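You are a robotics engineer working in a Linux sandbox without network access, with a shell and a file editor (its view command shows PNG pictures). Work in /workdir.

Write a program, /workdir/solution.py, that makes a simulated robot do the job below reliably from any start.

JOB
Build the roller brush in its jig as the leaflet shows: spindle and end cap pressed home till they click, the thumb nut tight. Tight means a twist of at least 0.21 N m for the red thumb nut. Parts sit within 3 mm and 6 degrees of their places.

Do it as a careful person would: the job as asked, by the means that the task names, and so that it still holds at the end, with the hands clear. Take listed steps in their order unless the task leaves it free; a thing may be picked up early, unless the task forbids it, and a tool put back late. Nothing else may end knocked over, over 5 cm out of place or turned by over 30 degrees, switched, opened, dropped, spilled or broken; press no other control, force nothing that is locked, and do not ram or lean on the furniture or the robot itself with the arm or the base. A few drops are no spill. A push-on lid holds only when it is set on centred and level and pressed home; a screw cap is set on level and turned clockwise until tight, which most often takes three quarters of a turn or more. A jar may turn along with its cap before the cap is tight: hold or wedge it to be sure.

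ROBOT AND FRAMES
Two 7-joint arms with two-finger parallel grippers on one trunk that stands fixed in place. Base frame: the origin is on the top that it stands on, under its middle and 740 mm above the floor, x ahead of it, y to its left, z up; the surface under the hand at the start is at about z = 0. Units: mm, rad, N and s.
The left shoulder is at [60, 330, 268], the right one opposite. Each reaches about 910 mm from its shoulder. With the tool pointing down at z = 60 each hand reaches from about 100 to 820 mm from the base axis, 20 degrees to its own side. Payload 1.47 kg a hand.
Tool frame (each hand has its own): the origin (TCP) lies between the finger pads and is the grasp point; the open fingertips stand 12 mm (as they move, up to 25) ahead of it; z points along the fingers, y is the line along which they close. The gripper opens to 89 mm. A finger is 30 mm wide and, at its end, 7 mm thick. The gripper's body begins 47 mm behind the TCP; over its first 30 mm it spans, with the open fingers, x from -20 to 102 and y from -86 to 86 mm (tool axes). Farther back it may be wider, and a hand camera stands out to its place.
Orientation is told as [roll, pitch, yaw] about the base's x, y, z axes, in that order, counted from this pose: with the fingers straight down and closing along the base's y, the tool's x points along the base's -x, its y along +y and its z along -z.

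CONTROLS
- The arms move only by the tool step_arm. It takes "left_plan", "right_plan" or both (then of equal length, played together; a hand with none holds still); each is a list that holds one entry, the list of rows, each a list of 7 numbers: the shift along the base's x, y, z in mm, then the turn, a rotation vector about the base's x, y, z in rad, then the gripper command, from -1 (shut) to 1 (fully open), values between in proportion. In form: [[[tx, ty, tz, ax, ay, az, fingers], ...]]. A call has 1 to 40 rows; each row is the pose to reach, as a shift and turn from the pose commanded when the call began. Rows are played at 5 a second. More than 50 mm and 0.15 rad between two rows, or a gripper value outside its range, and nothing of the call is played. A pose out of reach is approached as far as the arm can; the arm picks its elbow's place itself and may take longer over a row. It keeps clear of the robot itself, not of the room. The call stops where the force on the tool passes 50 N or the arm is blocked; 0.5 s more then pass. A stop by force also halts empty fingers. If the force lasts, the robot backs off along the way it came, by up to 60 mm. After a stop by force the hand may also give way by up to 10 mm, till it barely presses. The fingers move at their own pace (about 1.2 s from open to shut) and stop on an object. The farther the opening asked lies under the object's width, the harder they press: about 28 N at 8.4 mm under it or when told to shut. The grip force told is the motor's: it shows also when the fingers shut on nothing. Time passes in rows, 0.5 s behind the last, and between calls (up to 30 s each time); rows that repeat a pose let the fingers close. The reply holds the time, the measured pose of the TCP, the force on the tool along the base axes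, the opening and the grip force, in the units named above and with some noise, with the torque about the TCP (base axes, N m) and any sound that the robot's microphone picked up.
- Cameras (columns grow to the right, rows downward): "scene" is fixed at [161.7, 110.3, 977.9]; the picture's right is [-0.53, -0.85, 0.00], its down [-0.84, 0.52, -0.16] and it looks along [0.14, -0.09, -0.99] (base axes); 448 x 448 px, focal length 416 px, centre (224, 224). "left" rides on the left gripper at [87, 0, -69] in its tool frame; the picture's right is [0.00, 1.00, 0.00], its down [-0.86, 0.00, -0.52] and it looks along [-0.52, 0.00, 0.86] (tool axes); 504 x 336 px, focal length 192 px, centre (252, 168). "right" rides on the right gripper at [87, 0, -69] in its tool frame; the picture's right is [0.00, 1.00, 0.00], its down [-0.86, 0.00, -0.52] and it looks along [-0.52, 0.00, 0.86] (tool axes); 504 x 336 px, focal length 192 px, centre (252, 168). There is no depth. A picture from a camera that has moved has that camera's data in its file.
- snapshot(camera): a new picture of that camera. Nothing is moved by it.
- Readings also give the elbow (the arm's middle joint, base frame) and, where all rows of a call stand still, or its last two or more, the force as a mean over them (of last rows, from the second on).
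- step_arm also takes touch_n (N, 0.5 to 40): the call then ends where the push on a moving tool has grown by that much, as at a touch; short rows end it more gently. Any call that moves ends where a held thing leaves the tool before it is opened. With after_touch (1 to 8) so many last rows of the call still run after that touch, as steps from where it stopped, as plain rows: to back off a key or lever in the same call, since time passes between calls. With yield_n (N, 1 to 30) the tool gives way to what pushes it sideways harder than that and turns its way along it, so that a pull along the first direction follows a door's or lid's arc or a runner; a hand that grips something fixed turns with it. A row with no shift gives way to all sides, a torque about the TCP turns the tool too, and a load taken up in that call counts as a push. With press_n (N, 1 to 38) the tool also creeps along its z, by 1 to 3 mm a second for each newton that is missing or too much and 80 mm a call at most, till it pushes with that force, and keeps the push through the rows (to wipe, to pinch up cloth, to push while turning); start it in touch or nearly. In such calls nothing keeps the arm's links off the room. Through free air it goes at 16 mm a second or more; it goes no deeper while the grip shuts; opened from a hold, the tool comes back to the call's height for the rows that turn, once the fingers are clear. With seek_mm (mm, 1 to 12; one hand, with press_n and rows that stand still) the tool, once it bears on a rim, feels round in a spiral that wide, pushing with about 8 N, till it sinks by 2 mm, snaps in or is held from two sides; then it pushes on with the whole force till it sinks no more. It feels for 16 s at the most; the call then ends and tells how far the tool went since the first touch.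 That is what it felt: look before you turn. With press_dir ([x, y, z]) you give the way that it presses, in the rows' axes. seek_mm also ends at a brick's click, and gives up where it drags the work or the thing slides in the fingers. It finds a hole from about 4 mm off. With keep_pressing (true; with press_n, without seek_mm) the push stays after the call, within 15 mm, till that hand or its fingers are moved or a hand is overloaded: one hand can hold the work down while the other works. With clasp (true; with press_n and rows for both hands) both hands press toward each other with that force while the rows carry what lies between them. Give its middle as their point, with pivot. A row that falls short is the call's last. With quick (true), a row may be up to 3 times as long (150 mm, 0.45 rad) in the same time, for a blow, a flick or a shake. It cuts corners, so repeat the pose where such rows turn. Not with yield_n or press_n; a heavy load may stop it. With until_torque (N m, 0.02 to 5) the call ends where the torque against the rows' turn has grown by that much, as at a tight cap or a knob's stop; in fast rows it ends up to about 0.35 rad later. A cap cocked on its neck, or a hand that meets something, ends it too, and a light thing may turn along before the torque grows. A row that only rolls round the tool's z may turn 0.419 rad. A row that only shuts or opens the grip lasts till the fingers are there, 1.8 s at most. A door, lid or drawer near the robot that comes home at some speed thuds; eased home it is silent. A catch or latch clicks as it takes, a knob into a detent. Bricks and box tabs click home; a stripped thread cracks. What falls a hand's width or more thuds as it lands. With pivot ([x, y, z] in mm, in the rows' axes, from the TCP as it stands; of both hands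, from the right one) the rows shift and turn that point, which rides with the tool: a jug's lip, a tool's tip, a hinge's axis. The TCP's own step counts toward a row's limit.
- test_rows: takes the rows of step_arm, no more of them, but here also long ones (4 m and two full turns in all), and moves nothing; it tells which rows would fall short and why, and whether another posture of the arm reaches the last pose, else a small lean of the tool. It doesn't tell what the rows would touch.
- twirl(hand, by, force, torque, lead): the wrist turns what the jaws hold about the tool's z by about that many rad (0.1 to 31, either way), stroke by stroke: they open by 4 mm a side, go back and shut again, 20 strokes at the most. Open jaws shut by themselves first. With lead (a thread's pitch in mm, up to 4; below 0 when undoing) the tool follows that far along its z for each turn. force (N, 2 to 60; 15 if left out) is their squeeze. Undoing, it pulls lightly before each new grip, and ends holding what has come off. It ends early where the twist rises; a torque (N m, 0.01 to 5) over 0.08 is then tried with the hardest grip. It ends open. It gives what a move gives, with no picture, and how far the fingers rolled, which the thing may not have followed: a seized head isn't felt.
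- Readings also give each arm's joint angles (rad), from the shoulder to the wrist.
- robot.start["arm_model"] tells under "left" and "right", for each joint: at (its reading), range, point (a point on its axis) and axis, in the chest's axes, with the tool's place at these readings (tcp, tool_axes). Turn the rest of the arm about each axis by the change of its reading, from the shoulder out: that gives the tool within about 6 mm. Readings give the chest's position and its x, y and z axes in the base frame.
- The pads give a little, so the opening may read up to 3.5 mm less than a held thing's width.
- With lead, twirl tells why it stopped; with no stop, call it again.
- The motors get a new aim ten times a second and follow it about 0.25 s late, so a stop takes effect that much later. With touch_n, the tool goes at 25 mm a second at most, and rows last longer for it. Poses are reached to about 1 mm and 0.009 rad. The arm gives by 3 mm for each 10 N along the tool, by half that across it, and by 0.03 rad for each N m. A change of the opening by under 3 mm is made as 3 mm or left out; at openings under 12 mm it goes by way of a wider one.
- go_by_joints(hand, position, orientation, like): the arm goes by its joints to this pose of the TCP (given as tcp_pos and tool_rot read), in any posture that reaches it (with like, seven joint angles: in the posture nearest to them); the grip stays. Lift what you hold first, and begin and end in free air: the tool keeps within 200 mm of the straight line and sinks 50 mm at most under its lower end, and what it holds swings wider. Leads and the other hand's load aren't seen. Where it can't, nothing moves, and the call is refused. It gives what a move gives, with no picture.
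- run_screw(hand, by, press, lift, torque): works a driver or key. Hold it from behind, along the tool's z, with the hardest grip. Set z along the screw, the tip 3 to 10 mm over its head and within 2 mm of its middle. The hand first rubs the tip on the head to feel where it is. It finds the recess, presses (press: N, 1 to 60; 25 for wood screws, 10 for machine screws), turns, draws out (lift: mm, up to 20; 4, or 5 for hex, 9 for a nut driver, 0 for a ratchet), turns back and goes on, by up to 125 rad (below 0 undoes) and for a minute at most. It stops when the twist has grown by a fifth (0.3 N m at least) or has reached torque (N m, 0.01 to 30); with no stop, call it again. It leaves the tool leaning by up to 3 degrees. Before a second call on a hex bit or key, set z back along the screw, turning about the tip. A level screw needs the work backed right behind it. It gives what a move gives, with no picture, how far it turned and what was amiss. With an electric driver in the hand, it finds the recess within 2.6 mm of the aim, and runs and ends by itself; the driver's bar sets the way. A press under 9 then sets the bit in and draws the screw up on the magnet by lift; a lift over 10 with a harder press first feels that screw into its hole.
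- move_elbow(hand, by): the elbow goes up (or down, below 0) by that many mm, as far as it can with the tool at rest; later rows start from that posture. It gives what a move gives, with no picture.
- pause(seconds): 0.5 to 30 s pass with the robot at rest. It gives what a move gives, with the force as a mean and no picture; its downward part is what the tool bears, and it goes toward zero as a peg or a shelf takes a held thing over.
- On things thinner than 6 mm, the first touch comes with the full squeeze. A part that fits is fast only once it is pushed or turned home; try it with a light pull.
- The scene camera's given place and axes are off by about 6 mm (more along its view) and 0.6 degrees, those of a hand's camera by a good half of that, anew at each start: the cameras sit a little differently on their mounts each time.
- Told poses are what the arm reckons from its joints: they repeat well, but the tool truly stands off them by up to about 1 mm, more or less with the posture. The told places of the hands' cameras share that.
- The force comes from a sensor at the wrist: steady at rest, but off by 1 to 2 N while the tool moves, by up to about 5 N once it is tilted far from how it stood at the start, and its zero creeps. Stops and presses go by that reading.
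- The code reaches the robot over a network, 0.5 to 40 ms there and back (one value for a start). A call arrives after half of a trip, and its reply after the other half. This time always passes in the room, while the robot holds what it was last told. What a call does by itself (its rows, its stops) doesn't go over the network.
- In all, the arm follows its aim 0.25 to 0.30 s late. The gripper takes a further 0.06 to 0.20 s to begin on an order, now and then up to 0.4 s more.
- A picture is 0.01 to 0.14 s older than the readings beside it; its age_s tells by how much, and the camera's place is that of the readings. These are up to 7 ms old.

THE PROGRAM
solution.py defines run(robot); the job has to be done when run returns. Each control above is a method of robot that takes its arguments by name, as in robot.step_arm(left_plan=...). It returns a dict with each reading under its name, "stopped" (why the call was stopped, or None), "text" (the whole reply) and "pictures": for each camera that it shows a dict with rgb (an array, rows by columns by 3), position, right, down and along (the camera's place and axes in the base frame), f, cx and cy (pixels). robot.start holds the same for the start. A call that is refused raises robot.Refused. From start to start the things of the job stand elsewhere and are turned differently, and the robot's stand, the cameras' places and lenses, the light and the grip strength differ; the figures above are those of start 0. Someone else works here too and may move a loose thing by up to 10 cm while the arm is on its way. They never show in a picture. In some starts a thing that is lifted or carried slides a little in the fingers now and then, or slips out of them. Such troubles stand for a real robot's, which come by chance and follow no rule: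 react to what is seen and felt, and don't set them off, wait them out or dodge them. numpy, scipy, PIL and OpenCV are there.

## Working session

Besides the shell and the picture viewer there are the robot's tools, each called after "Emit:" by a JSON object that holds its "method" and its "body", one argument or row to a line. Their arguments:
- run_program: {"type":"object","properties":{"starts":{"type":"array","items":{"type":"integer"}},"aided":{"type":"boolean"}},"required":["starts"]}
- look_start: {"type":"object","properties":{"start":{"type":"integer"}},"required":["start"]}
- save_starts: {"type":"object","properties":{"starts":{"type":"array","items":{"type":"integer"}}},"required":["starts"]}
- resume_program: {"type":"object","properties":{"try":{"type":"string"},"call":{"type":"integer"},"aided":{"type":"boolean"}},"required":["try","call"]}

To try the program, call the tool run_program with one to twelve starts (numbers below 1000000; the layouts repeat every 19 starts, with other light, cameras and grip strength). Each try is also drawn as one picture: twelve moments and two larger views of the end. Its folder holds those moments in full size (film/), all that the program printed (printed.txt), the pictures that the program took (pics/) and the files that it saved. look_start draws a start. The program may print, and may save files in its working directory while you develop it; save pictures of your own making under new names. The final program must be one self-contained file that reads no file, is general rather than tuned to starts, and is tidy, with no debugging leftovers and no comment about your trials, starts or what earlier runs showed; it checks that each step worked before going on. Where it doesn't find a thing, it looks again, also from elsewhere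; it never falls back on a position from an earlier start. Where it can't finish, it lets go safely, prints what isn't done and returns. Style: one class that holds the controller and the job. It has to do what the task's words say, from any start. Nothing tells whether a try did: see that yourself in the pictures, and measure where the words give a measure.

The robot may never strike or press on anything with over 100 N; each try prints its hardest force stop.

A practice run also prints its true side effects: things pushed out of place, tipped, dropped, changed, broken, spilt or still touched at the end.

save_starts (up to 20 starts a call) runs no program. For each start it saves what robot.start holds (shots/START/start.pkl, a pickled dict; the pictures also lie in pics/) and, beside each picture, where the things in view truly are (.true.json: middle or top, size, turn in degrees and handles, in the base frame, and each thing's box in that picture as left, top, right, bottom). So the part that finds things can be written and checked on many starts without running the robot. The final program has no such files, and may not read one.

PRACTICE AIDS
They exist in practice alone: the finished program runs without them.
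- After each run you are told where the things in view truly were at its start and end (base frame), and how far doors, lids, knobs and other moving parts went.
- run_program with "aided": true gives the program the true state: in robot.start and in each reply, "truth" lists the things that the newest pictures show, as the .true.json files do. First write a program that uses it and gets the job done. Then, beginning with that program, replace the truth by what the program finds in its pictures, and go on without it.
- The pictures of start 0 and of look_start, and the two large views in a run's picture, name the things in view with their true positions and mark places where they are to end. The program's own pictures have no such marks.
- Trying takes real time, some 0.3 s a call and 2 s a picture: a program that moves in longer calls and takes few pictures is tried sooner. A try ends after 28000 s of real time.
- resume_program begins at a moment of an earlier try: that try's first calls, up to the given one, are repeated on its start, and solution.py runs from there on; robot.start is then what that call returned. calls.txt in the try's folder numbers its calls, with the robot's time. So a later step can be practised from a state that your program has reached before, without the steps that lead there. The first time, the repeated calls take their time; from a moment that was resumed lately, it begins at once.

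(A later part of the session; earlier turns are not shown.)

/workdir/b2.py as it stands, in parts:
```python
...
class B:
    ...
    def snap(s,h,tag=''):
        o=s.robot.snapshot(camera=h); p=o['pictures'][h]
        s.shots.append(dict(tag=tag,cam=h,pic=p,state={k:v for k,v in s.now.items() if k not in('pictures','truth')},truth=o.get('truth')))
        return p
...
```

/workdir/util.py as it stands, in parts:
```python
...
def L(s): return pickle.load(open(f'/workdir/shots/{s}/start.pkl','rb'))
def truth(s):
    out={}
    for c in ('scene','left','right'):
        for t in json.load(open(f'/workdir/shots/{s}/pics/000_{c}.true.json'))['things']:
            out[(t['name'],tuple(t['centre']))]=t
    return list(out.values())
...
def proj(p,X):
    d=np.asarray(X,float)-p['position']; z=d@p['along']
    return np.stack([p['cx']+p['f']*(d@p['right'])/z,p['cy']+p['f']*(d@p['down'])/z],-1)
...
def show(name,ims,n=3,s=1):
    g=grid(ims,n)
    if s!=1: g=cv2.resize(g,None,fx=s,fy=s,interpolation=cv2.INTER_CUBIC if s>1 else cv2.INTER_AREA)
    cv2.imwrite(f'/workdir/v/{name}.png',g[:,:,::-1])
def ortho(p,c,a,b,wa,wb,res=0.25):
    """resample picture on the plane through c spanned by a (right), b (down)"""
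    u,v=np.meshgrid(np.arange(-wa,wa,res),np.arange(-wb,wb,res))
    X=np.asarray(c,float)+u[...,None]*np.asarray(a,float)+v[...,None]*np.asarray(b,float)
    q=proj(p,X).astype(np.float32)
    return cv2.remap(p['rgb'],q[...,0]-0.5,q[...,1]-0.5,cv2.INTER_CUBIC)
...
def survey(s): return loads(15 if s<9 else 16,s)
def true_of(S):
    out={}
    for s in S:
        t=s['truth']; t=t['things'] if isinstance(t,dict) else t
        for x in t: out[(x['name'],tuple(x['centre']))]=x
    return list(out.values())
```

View /workdir/v/a.png

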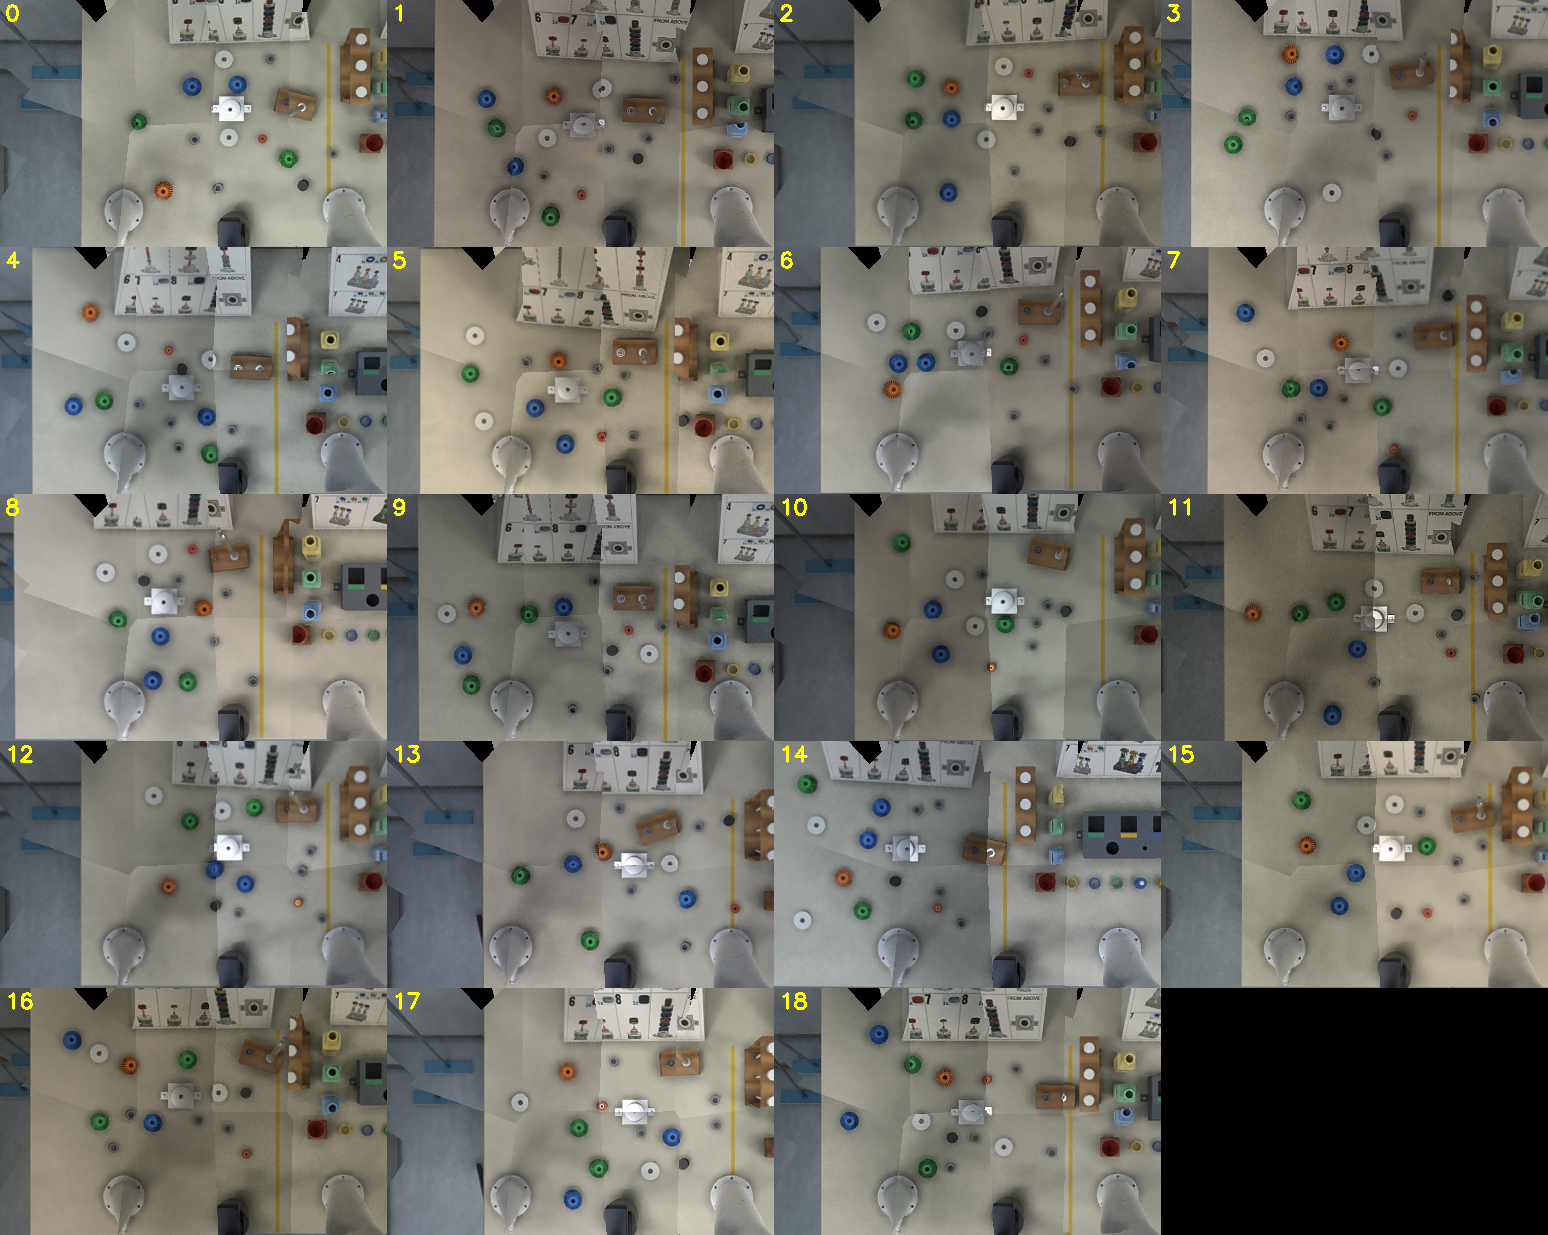

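```bash
cd /workdir && cat > m4.py <<'EOF'
from util import *
from scipy import ndimage as ndi
K={'guard disc':(8,10,24),'green bristle ring':(20,9,23),'blue bristle ring':(20,9,23),'orange fin ring':(20,9,23),'brush spacer':(10,9,13),'red thumb nut':(12,8,12),'black end cap':(19,0,13),'ball bearing':(43,18,23)}
F={k:[] for k in K}; crops={k:[] for k in K}
for s in range(19):
    S=survey(s); T=true_of(S); tab=[]
    for sh in S:
        p=sh['pic']; tt=[]
        for t in T:
            if t['name'] not in K: continue
            h,r0,r1=K[t['name']]; c=np.array([*t['centre'][:2],h]); u,v=proj(p,c)
            if not(25<u<480 and 25<v<185): continue
            im=ortho(p,c,[0,-1,0],[-1,0,0],60,60,1).astype(np.float32)
            g=np.log(im+6); yy,xx=np.mgrid[-60:60,-60:60]
            ring=(np.hypot(xx,yy)>t['size'][0]/2+18)&(np.hypot(xx,yy)<60)&(im.sum(2)>0)
            bg=np.median(g[ring],0)
            d=np.linalg.norm(g-bg,axis=2); R=t['size'][0]/2
            k=(np.hypot(xx,yy)<R).astype(np.float32); sc=cv2.filter2D(d,-1,k)[52:69,52:69]; i,j=np.unravel_index(sc.argmax(),sc.shape)
            rr=np.hypot(xx-(j-8),yy-(i-8)); f=g[(rr>=r0)&(rr<r1)].mean(0)-bg
            F[t['name']].append([f.mean(),f[0]-f[1],f[2]-f[1]]); crops[t['name']].append(im[20:100,20:100].astype(np.uint8))
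            if t['name']!='ball bearing': tt.append([bg.mean(),bg[0]-bg[1],bg[2]-bg[1]])
        if tt: tab.append(np.median(tt,0))
    if s<6: print(s,np.round(tab,2).tolist())
for k in K:
    f=np.array(F[k]); print(k,len(f),np.percentile(f,[2,50,98],axis=0).T.round(2).tolist())
rng=np.random.default_rng(0)
show('a',[crops[k][i] for k in K for i in rng.choice(len(crops[k]),19,replace=False)],19)
ims=[]
for s in range(19):
    S=survey(s); T=true_of(S)+truth(s); sp=[t for t in T if t['name']=='brush spindle'][0]['centre']
    lf=[t for t in T if t['name']=='roller brush leaflet']
    if not lf: print('no leaflet',s); continue
    c=np.array(lf[0]['centre']); a=np.radians(lf[0]['yaw']); r=np.array([np.cos(a),np.sin(a),0]); n=np.array([-np.sin(a),np.cos(a),0]); d=-(n*.5+np.array([0,0,.866]))
    c=c+r*85+d*80
    sh=min(S,key=lambda sh:np.linalg.norm(sh['pic']['position']-c)+1000*(proj(sh['pic'],c)[1]>215)); ims.append(ortho(sh['pic'],c,r,d,45,80,.6))
show('b',ims,10)
EOF
python3 m4.py
```

```text
0 [[4.929999828338623, 0.0, -0.09000000357627869], [4.989999771118164, 0.0, -0.09000000357627869], [5.010000228881836, -0.0, -0.09000000357627869], [5.170000076293945, 0.0, -0.07999999821186066], [5.119999885559082, -0.009999999776482582, -0.07999999821186066], [5.079999923706055, -0.009999999776482582, -0.09000000357627869], [5.070000171661377, -0.009999999776482582, -0.09000000357627869], [5.130000114440918, -0.009999999776482582, -0.09000000357627869]]
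1 [[4.730000019073486, 0.05999999865889549, -0.10000000149011612], [4.679999828338623, 0.05999999865889549, -0.10000000149011612], [4.639999866485596, 0.07000000029802322, -0.10999999940395355], [4.829999923706055, 0.05999999865889549, -0.10999999940395355], [4.920000076293945, 0.029999999329447746, -0.10000000149011612], [4.739999771118164, 0.03999999910593033, -0.10999999940395355], [4.730000019073486, 0.029999999329447746, -0.10000000149011612], [4.730000019073486, 0.029999999329447746, -0.09000000357627869]]
2 [[4.889999866485596, 0.019999999552965164, -0.11999999731779099], [4.75, 0.019999999552965164, -0.10999999940395355], [4.760000228881836, 0.019999999552965164, -0.11999999731779099], [4.849999904632568, 0.019999999552965164, -0.10999999940395355], [4.78000020980835, 0.05000000074505806, -0.15000000596046448], [4.800000190734863, 0.05000000074505806, -0.15000000596046448], [4.829999923706055, 0.05000000074505806, -0.15000000596046448], [4.869999885559082, 0.05000000074505806, -0.15000000596046448]]
3 [[4.889999866485596, 0.029999999329447746, -0.10000000149011612], [4.820000171661377, 0.029999999329447746, -0.10000000149011612], [4.880000114440918, 0.029999999329447746, -0.10000000149011612], [4.849999904632568, 0.03999999910593033, -0.09000000357627869], [4.849999904632568, 0.029999999329447746, -0.09000000357627869], [4.820000171661377, 0.029999999329447746, -0.09000000357627869], [4.769999980926514, 0.019999999552965164, -0.10000000149011612], [4.829999923706055, 0.019999999552965164, -0.09000000357627869]]
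4 [[5.0, -0.019999999552965164, -0.03999999910593033], [5.079999923706055, -0.019999999552965164, -0.03999999910593033], [5.019999980926514, -0.019999999552965164, -0.03999999910593033], [4.989999771118164, -0.019999999552965164, -0.03999999910593033], [4.980000019073486, -0.029999999329447746, -0.019999999552965164], [5.090000152587891, -0.03999999910593033, -0.029999999329447746], [5.070000171661377, -0.03999999910593033, -0.029999999329447746], [4.989999771118164, -0.03999999910593033, -0.019999999552965164]]
5 [[5.050000190734863, 0.05000000074505806, -0.1599999964237213], [5.139999866485596, 0.05000000074505806, -0.15000000596046448], [4.880000114440918, 0.05999999865889549, -0.1599999964237213], [5.079999923706055, 0.05999999865889549, -0.1599999964237213], [5.079999923706055, 0.05999999865889549, -0.17000000178813934], [5.03000020980835, 0.05999999865889549, -0.1599999964237213], [4.949999809265137, 0.05999999865889549, -0.17000000178813934], [4.960000038146973, 0.05999999865889549, -0.15000000596046448]]
guard disc 163 [[-0.08, 0.14, 0.24], [-0.04, -0.03, -0.02], [0.04, 0.07, 0.08]]
green bristle ring 150 [[-1.12, -0.79, -0.68], [-0.84, -0.75, -0.71], [-0.54, -0.47, -0.44]]
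blue bristle ring 143 [[-0.98, -0.68, -0.58], [-0.62, -0.55, -0.49], [0.55, 0.58, 0.62]]
orange fin ring 82 [[-0.9, -0.74, -0.51], [0.48, 0.56, 0.68], [-0.87, -0.69, -0.42]]
brush spacer 308 [[-1.04, -0.55, -0.29], [-0.08, -0.05, -0.01], [-0.05, 0.09, 0.13]]
red thumb nut 70 [[-1.02, -0.61, -0.36], [0.37, 0.62, 0.71], [-0.26, -0.13, -0.04]]
black end cap 74 [[-1.24, -1.01, -0.77], [-0.06, -0.04, -0.02], [0.08, 0.11, 0.13]]
ball bearing 65 [[-0.42, -0.29, -0.09], [0.04, 0.14, 0.21], [-0.28, -0.17, -0.05]]
```

View /workdir/v/a.png

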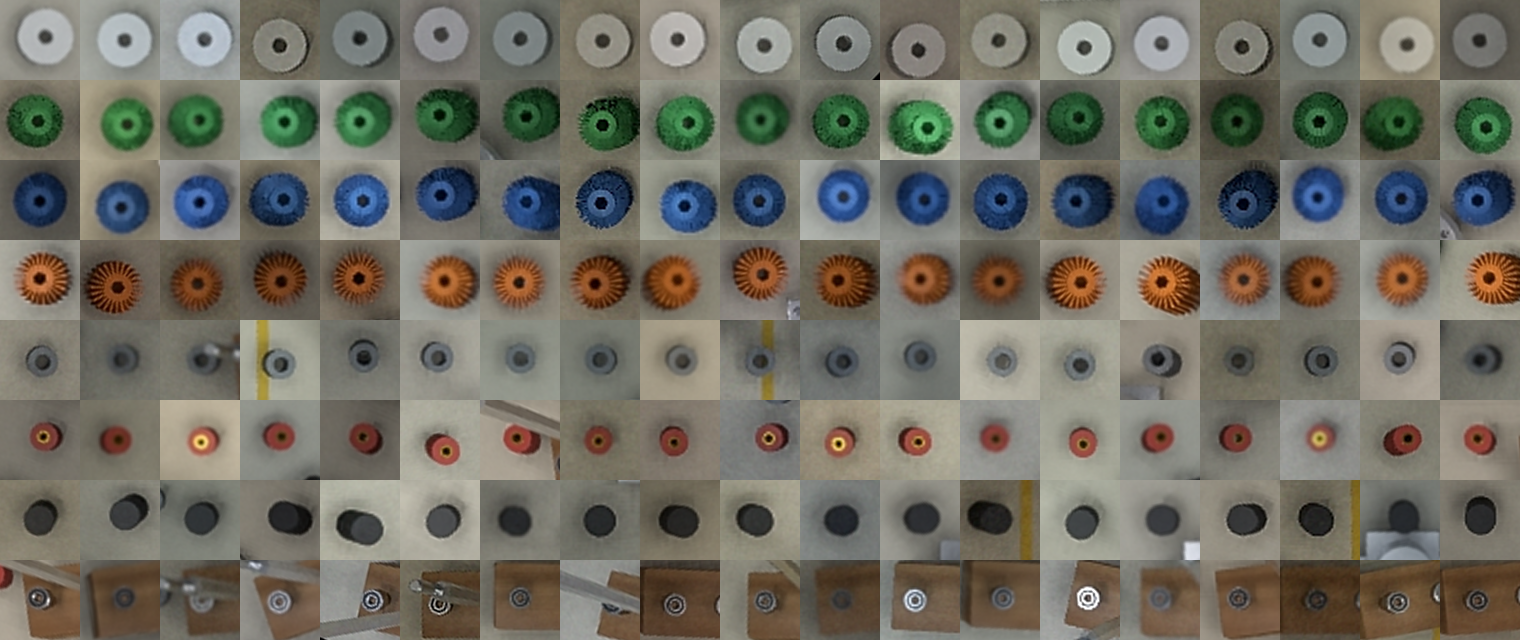

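View /workdir/v/b.png

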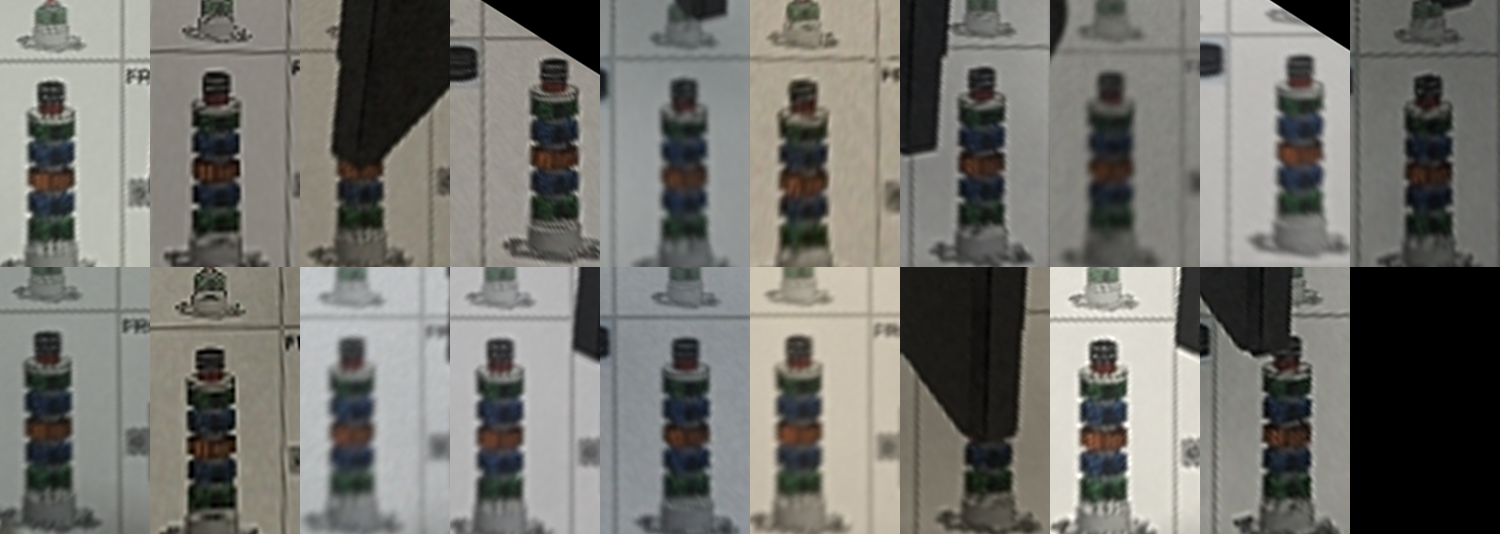

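```bash
cd /workdir && cat > m5.py <<'EOF'
from util import *
ims=[]
for s,k in ((1,2),(4,3),(7,7),(11,6),(14,0),(13,4)):
    p=survey(s)[k]['pic']
    g=np.log(cv2.GaussianBlur(p['rgb'].astype(np.float32),(0,0),1.)+6)
    ch=np.dstack([g[...,0]-g[...,1],g[...,2]-g[...,1]])
    v=ch[:190,100:400].reshape(-1,2); m=np.median(v,0)
    for r in (.06,.04,.03,.03): m=v[np.linalg.norm(v-m,axis=1)<r].mean(0)
    d=np.linalg.norm(ch-m,axis=2)
    ims+=[p['rgb'],np.clip(np.dstack([128+(ch-m)[...,0]*1000,128+0*d,128+(ch-m)[...,1]*1000]),0,255).astype(np.uint8),((d<.035)*255).astype(np.uint8)]
show('a',ims,3,.8)
EOF
python3 m5.py
```

```text
(no output)
```

View /workdir/v/a.png

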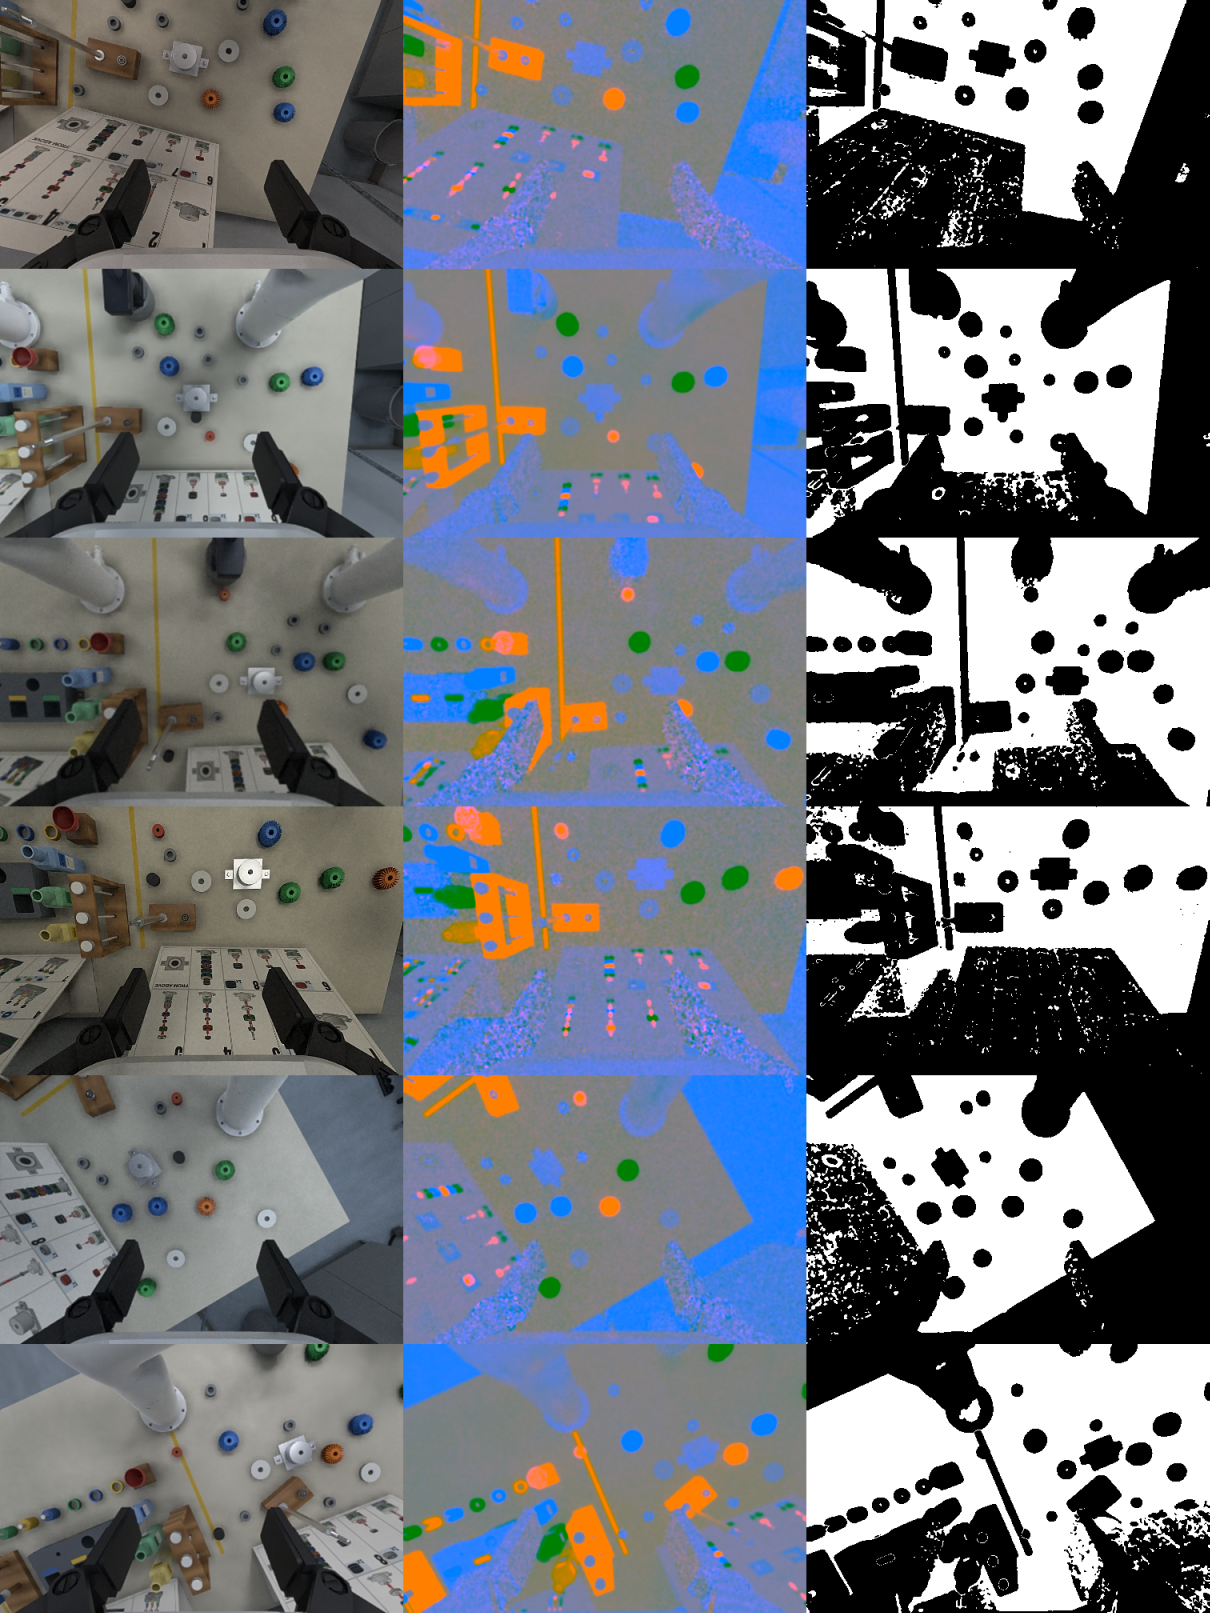

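```bash
cd /workdir && cat > m6.py <<'EOF'
from util import *
ims=[]
for s in range(19):
    p=L(s)['pictures']['scene']; o=p['position']; d=np.array([o[0],o[1],0]); el=np.degrees(np.arctan2(o[2]-100,np.linalg.norm(d))); az=np.degrees(np.arctan2(o[1],o[0]))
    u,v=proj(p,[0,0,80])
    if el<66 and 20<u<430 and 20<v<430:
        print(s,o.round(),round(el),round(az))
        n=d/np.linalg.norm(d); a=np.array([-n[1],n[0],0])
        im=ortho(p,[0,0,140],a,[0,0,-1],130,200,1.).copy()
        for z in range(0,340,50): cv2.line(im,(0,340-z),(15,340-z),(255,255,0))
        for t in (-100,-50,0,50,100): cv2.line(im,(130+t,385),(130+t,400),(255,255,0))
        cv2.putText(im,'%d az%d el%d'%(s,az,el),(20,15),0,.5,(255,255,0)); ims.append(im)
for s,k in ((7,3),(7,7),(0,4),(13,3)):
    p=survey(s)[k]['pic']; im=ortho(p,[0,0,100],[0,-1,0],[-1,0,0],130,130,1.).copy()
    for t in (-100,-50,0,50,100): cv2.line(im,(130+t,245),(130+t,260),(255,255,0)); cv2.line(im,(0,130+t),(15,130+t),(255,255,0))
    ims.append(im)
show('a',[np.clip((i/255.)**.6*255,0,255).astype(np.uint8) for i in ims],6)
EOF
python3 m6.py
```

```text
1 [ 37. 988. 340.] 14 88
3 [  37. 1039.  396.] 16 88
4 [  -6. -490. 1007.] 62 -91
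7 [  38. 1003.  440.] 19 88
14 [  48. 1198.  398.] 14 88
16 [-199. 1233.  528.] 19 99
```

View /workdir/v/a.png

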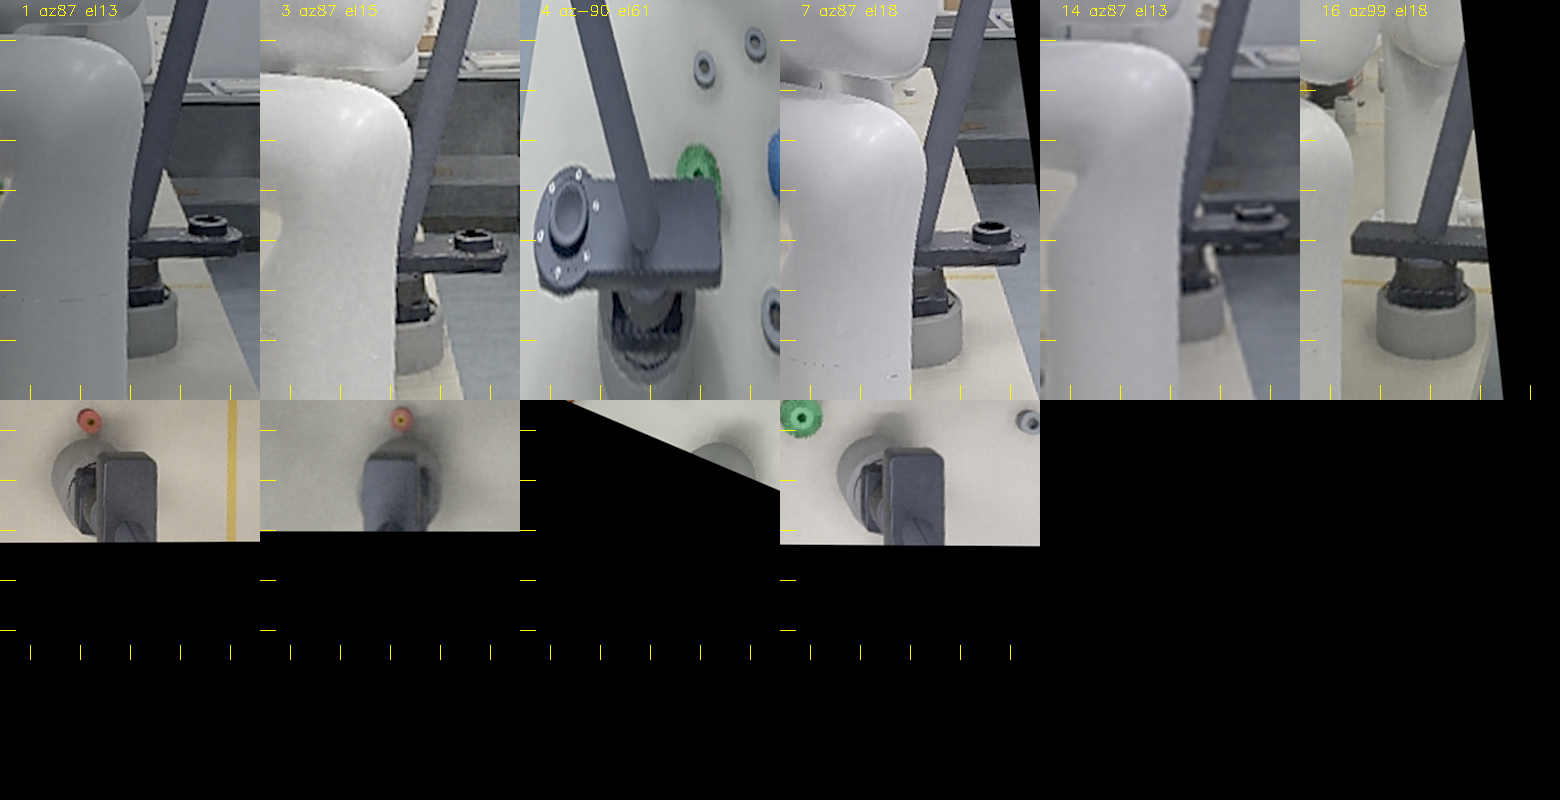

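```bash
cd /workdir && cat > d1.py <<'EOF'
from util import *
from collections import namedtuple
from scipy import ndimage
import time,sys
Kind=namedtuple('Kind','radius top tint spread light')
KINDS={'disc':Kind(27,8,(-.03,.075),.05,(-.2,.6)),
'green':Kind(26,20,(-.75,-.47),.3,(-2,0)),
'blue':Kind(26,20,(-.55,.58),.3,(-2,0)),
'orange':Kind(26,20,(.56,-.69),.3,(-2,0)),
'spacer':Kind(15,10,(-.05,.1),.08,(-1.2,-.2)),
'nut':Kind(14,12,(.6,-.15),.3,(-2,.3)),
'cap':Kind(16,19,(-.04,.11),.1,(-2.5,-.7)),
'jig':Kind(38,18,(-.03,.1),.075,(-.8,1.5)),
'block':Kind(35,26,(.38,-.42),.17,(-1.6,0)),
}
NAMES={'guard disc':'disc','green bristle ring':'green','blue bristle ring':'blue','orange fin ring':'orange','brush spacer':'spacer','red thumb nut':'nut','black end cap':'cap','spindle block':'block'}
def tints(rgb):
    g=np.log(cv2.GaussianBlur(rgb.astype(np.float32),(0,0),1.)+6)
    return g.mean(2),g[...,[0,2]]-g[...,[1]]
def table_tint(pics):
    v=np.concatenate([tints(p['rgb'])[1][:185:2,100:400:2].reshape(-1,2) for p in pics])
    h,ea,eb=np.histogram2d(*v.T,bins=100,range=[[-.5,.5]]*2)
    i,j=np.unravel_index(ndimage.gaussian_filter(h,1).argmax(),h.shape); m=np.array([ea[i],eb[j]])+.005
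    for _ in range(3): m=v[np.linalg.norm(v-m,axis=1)<.025].mean(0)
    return m
def study(p,m,gap=89):
    light,tint=tints(p['rgb']); tint=tint-m
    v,u=np.indices(light.shape); seen=(v<185)|((v<295)&(abs(u-252)<.7*gap))
    bare=(np.linalg.norm(cv2.blur(tint,(3,3)),axis=2)<.03)&seen
    bare=cv2.morphologyEx(bare.astype(np.uint8),cv2.MORPH_OPEN,np.ones((3,3))).astype(np.float32)
    w=cv2.blur(bare,(61,61)); mean=light[bare>0].mean()
    light=light-(cv2.blur(light*bare,(61,61))+.02*mean)/(w+.02)
    return dict(p,light=light,tint=tint,seen=seen,bare=(bare>0)&(light>-.7))
def flat(p,im,X,Y,z):
    P=np.dstack([X,Y,0*X+z]); q=proj(p,P).astype(np.float32)-.5; q[(P-p['position'])@p['along']<1]=-9
    return cv2.remap(im.astype(np.float32),q[...,0],q[...,1],cv2.INTER_LINEAR)
def shows(v,k):
    return (np.linalg.norm(v['tint']-k.tint,axis=2)<k.spread)&(v['light']>k.light[0])&(v['light']<k.light[1])&~v['bare']&v['seen']
RES=2.5
X,Y=np.meshgrid(np.arange(-80,700,RES),np.arange(-520,760,RES),indexing='ij')
def detect(views,name):
    k=KINDS[name]; n=int((k.radius+50)/RES); a,b=np.mgrid[-n:n+1,-n:n+1]*RES
    if name=='block':
        ds=[np.maximum(abs(a*np.cos(t)+b*np.sin(t))-60,abs(b*np.cos(t)-a*np.sin(t))-35) for t in np.arange(12)*np.pi/12]
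    else: ds=[np.hypot(a,b)-k.radius]
    mean=lambda im,m:cv2.filter2D(im,-1,(m/m.sum()).astype(np.float32))
    S=[]
    for v in views:
        own=flat(v,shows(v,k),X,Y,k.top); bare=flat(v,v['bare'],X,Y,k.top); seen=flat(v,v['seen'],X,Y,k.top)
        best=0*own
        for d in ds:
            core=(d<-1.5)&(np.hypot(a,b)>(0 if name=='cap' else 7)); rim=(d>5)&(d<17)
            s=(mean(own,core)-mean(own,rim))*np.minimum(1,2.2*mean(bare,rim)/np.maximum(mean(seen,rim),.5))
            best=np.maximum(best,s)
        S.append(best)
    S=np.sort([ndimage.gaussian_filter(ndimage.maximum_filter(s,3),1) for s in S],axis=0)[-2:].mean(0)
    peaks=np.argwhere((S==ndimage.maximum_filter(S,int(2*k.radius/RES)))&(S>.2))
    return sorted([(float(S[i,j]),X[i,j],Y[i,j]) for i,j in peaks],reverse=True)
if __name__=='__main__':
  for s in range(19):
    S=survey(s); T=true_of(S)+truth(s); t0=time.time()
    m={h:table_tint([x['pic'] for x in S if x['cam']==h]) for h in ('left','right')}
    V=[study(x['pic'],m[x['cam']]) for x in S]; out=''
    for name in KINDS:
        D=detect(V,name); tr=np.unique([t['centre'][:2] for t in T if NAMES.get(t['name'])==name],axis=0)
        if name=='block':
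            sp=[t for t in T if t['name']=='brush spindle'][0]; a=np.radians(sp['yaw']); tr=np.array([sp['centre'][:2]-25*np.array([np.cos(a),np.sin(a)])])
        if name=='jig': out+=' jig %.2f(%d,%d)/%.2f'%(*D[0],D[1][0] if len(D)>1 else 0); continue
        hit=[max([d[0] for d in D if np.hypot(d[1]-x,d[2]-y)<13]+[0]) for x,y in tr]
        fa=[d for d in D if np.hypot(*(tr-d[1:]).T).min()>=13]
        out+=' %s %.2f/%s'%(name[:3],min(hit),'%.2f(%d,%d)'%fa[0] if fa and fa[0][0]>.35 else '-')
    print(s,out,'%.1fs'%(time.time()-t0))
EOF
python3 d1.py
```

```text
0  dis 0.98/0.55(572,27) gre 0.97/- blu 0.98/- ora 0.78/- spa 0.89/0.96(125,-210) nut 0.98/- cap 0.94/0.50(315,442) jig 0.64(350,10)/0.55 blo 0.00/- 6.5s
1  dis 0.98/0.59(547,237) gre 0.91/- blu 0.97/- ora 0.93/- spa 0.96/0.97(205,-50) nut 0.90/0.41(397,170) cap 0.95/0.43(302,-422) jig 0.69(305,112)/0.58 blo 0.00/- 6.8s
2  dis 0.98/0.61(567,40) gre 0.95/- blu 0.95/- ora 0.00/0.94(415,155) spa 0.86/0.96(257,-190) nut 0.98/- cap 0.96/0.39(310,445) jig 0.68(360,12)/0.56 blo 0.00/- 6.8s
3  dis 0.98/0.57(582,5) gre 0.97/- blu 0.99/- ora 0.90/- spa 0.97/0.98(275,60) nut 0.98/- cap 0.98/0.53(390,-360) jig 0.66(360,167)/0.61 blo 0.00/- 6.9s
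4  dis 0.99/0.54(257,195) gre 0.95/- blu 0.96/0.45(170,-520) ora 0.79/- spa 0.90/0.92(312,155) nut 0.99/- cap 0.96/0.44(107,597) jig 0.67(257,172)/0.61 blo 0.00/- 6.9s
5  dis 0.99/0.61(497,-345) gre 0.95/- blu 0.96/- ora 0.91/- spa 0.94/0.91(157,-195) nut 0.91/- cap 0.94/0.43(137,605) jig 0.68(257,172)/0.65 blo 0.00/- 6.7s
6  dis 0.95/0.57(587,-115) gre 0.96/- blu 0.97/- ora 0.91/- spa 0.91/0.98(487,77) nut 0.98/0.37(245,357) cap 0.96/0.57(400,-417) jig 0.64(357,112)/0.63 blo 0.00/- 6.4s
7  dis 0.98/0.59(320,135) gre 0.94/- blu 0.93/- ora 0.93/- spa 0.97/0.93(535,-160) nut 0.95/- cap 0.94/0.37(345,-412) jig 0.70(307,115)/0.58 blo 0.00/- 6.5s
8  dis 0.99/0.53(600,55) gre 0.97/- blu 0.98/- ora 0.95/- spa 0.97/0.97(422,270) nut 0.99/- cap 0.98/0.43(232,655) jig 0.66(362,222)/0.63 blo 0.36/- 6.3s
9  dis 0.98/0.54(497,-330) gre 0.96/- blu 0.97/- ora 0.91/- spa 0.87/0.99(210,25) nut 0.98/- cap 0.96/0.41(255,-372) jig 0.65(255,-407)/0.64 blo 0.00/- 6.0s
10  dis 0.99/0.58(352,42) gre 0.97/- blu 0.98/- ora 0.94/- spa 0.98/0.99(330,-172) nut 0.98/- cap 0.98/- jig 0.67(360,17)/0.59 blo 0.21/- 5.8s
11  dis 0.98/0.59(547,230) gre 0.97/- blu 0.89/- ora 0.77/- spa 0.60/0.96(320,-187) nut 0.99/0.67(310,400) cap 0.96/0.41(305,-467) jig 0.71(302,55)/0.55 blo 0.28/- 6.2s
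12  dis 0.98/0.56(562,-70) gre 0.93/- blu 0.95/- ora 0.87/- spa 0.91/0.98(187,55) nut 0.98/0.39(230,200) cap 0.82/0.45(45,-12) jig 0.65(357,15)/0.54 blo 0.00/- 6.0s
13  dis 0.99/0.62(555,77) gre 0.95/- blu 0.97/- ora 0.93/- spa 0.98/0.84(442,-322) nut 0.99/- cap 0.88/0.42(187,405) jig 0.66(307,-30)/0.57 blo 0.00/- 5.7s
14  dis 0.98/0.54(340,287) gre 0.54/0.38(270,-520) blu 0.95/- ora 0.89/- spa 0.94/0.99(257,340) nut 0.95/0.48(255,495) cap 0.97/0.96(265,322) jig 0.72(357,285)/0.63 blo 0.00/- 5.6s
15  dis 0.99/0.57(595,-182) gre 0.96/- blu 0.97/- ora 0.86/- spa 0.89/0.95(165,-5) nut 0.97/- cap 0.88/- jig 0.68(357,15)/0.54 blo 0.00/- 6.0s
16  dis 0.98/0.58(367,190) gre 0.98/- blu 0.70/0.38(265,-520) ora 0.92/- spa 0.98/0.96(370,-32) nut 0.97/- cap 0.97/0.43(392,-360) jig 0.73(362,170)/0.57 blo 0.23/- 5.9s
17  dis 0.98/0.55(292,-20) gre 0.97/- blu 0.96/- ora 0.94/- spa 0.97/0.97(155,-192) nut 0.98/- cap 0.94/- jig 0.66(312,-30)/0.58 blo 0.00/- 6.0s
18  dis 0.97/0.62(320,127) gre 0.98/- blu 0.67/- ora 0.00/0.92(412,170) spa 0.96/0.99(235,165) nut 0.99/- cap 0.98/0.37(345,-412) jig 0.70(310,107)/0.61 blo 0.00/- 6.0s
```

```bash
cd /workdir && cat > m7.py <<'EOF'
from d1 import *
B=[];J=[];TP=[]
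JIG={0:(359.7,9.8),1:(305,112),2:(360,12),3:(360,167),4:(257,172),5:(257,172),6:(357,112),7:(307,115),8:(362,222),9:(260,160),10:(360,17),11:(302,55),12:(357,15),13:(307,-30),14:(357,285),15:(357,15),16:(362,170),17:(312,-30),18:(310,107)}
SP=[];CP=[]
for s in range(19):
    S=survey(s); T=true_of(S)+truth(s)
    m={h:table_tint([x['pic'] for x in S if x['cam']==h]) for h in ('left','right')}
    V=[study(x['pic'],m[x['cam']]) for x in S]
    sp=[t for t in T if t['name']=='brush spindle'][0]; a=np.radians(sp['yaw']); e=np.array([np.cos(a),np.sin(a)]); c=sp['centre'][:2]-25*e; n=np.array([-e[1],e[0]])
    for v in V:
        def at(P):
            u,w=proj(v,P).astype(int)
            if 0<=u<504 and 0<=w<185: return [v['light'][w,u],*v['tint'][w,u]]
        for t in (-20,20):
            x=at([*(c+t*n),26]); 
            if x: B.append(x)
        for d in ((15,15),(-15,-15),(15,-15),(30,30),(-30,30)):
            x=at([*(np.array(JIG[s])+d),30 if d[0]**2<300 else 6])
            if x: J.append(x)
        for t in T:
            if t['name']=='black end cap':
                x=at([*t['centre'][:2],19])
                if x: CP.append(x)
        ys=[at([150,y,0]) for y in range(-350,50,2)]; ys=[y for y in ys if y]
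        if ys:
            y=min(ys,key=lambda y:y[2])
            if y[2]<-.4: TP.append(y)
for n,f in (('block',B),('jig',J),('tape',TP),('cap',CP)): print(n,np.percentile(f,[3,15,50,85,97],axis=0).T.round(2).tolist())
EOF
python3 m7.py
```

```text
block [[-0.58, -0.51, -0.42, -0.31, -0.2], [0.08, 0.2, 0.24, 0.27, 0.29], [-0.35, -0.31, -0.24, -0.16, -0.07]]
jig [[-0.24, -0.08, 0.13, 0.48, 0.64], [-0.05, -0.04, -0.03, -0.01, 0.0], [0.0, 0.05, 0.09, 0.11, 0.12]]
tape [[-0.78, -0.36, -0.28, -0.23, -0.18], [0.11, 0.12, 0.13, 0.15, 0.16], [-0.84, -0.76, -0.69, -0.59, -0.54]]
cap [[-1.1, -1.02, -0.89, -0.75, -0.67], [-0.07, -0.05, -0.04, -0.03, -0.01], [0.08, 0.1, 0.11, 0.12, 0.14]]
```

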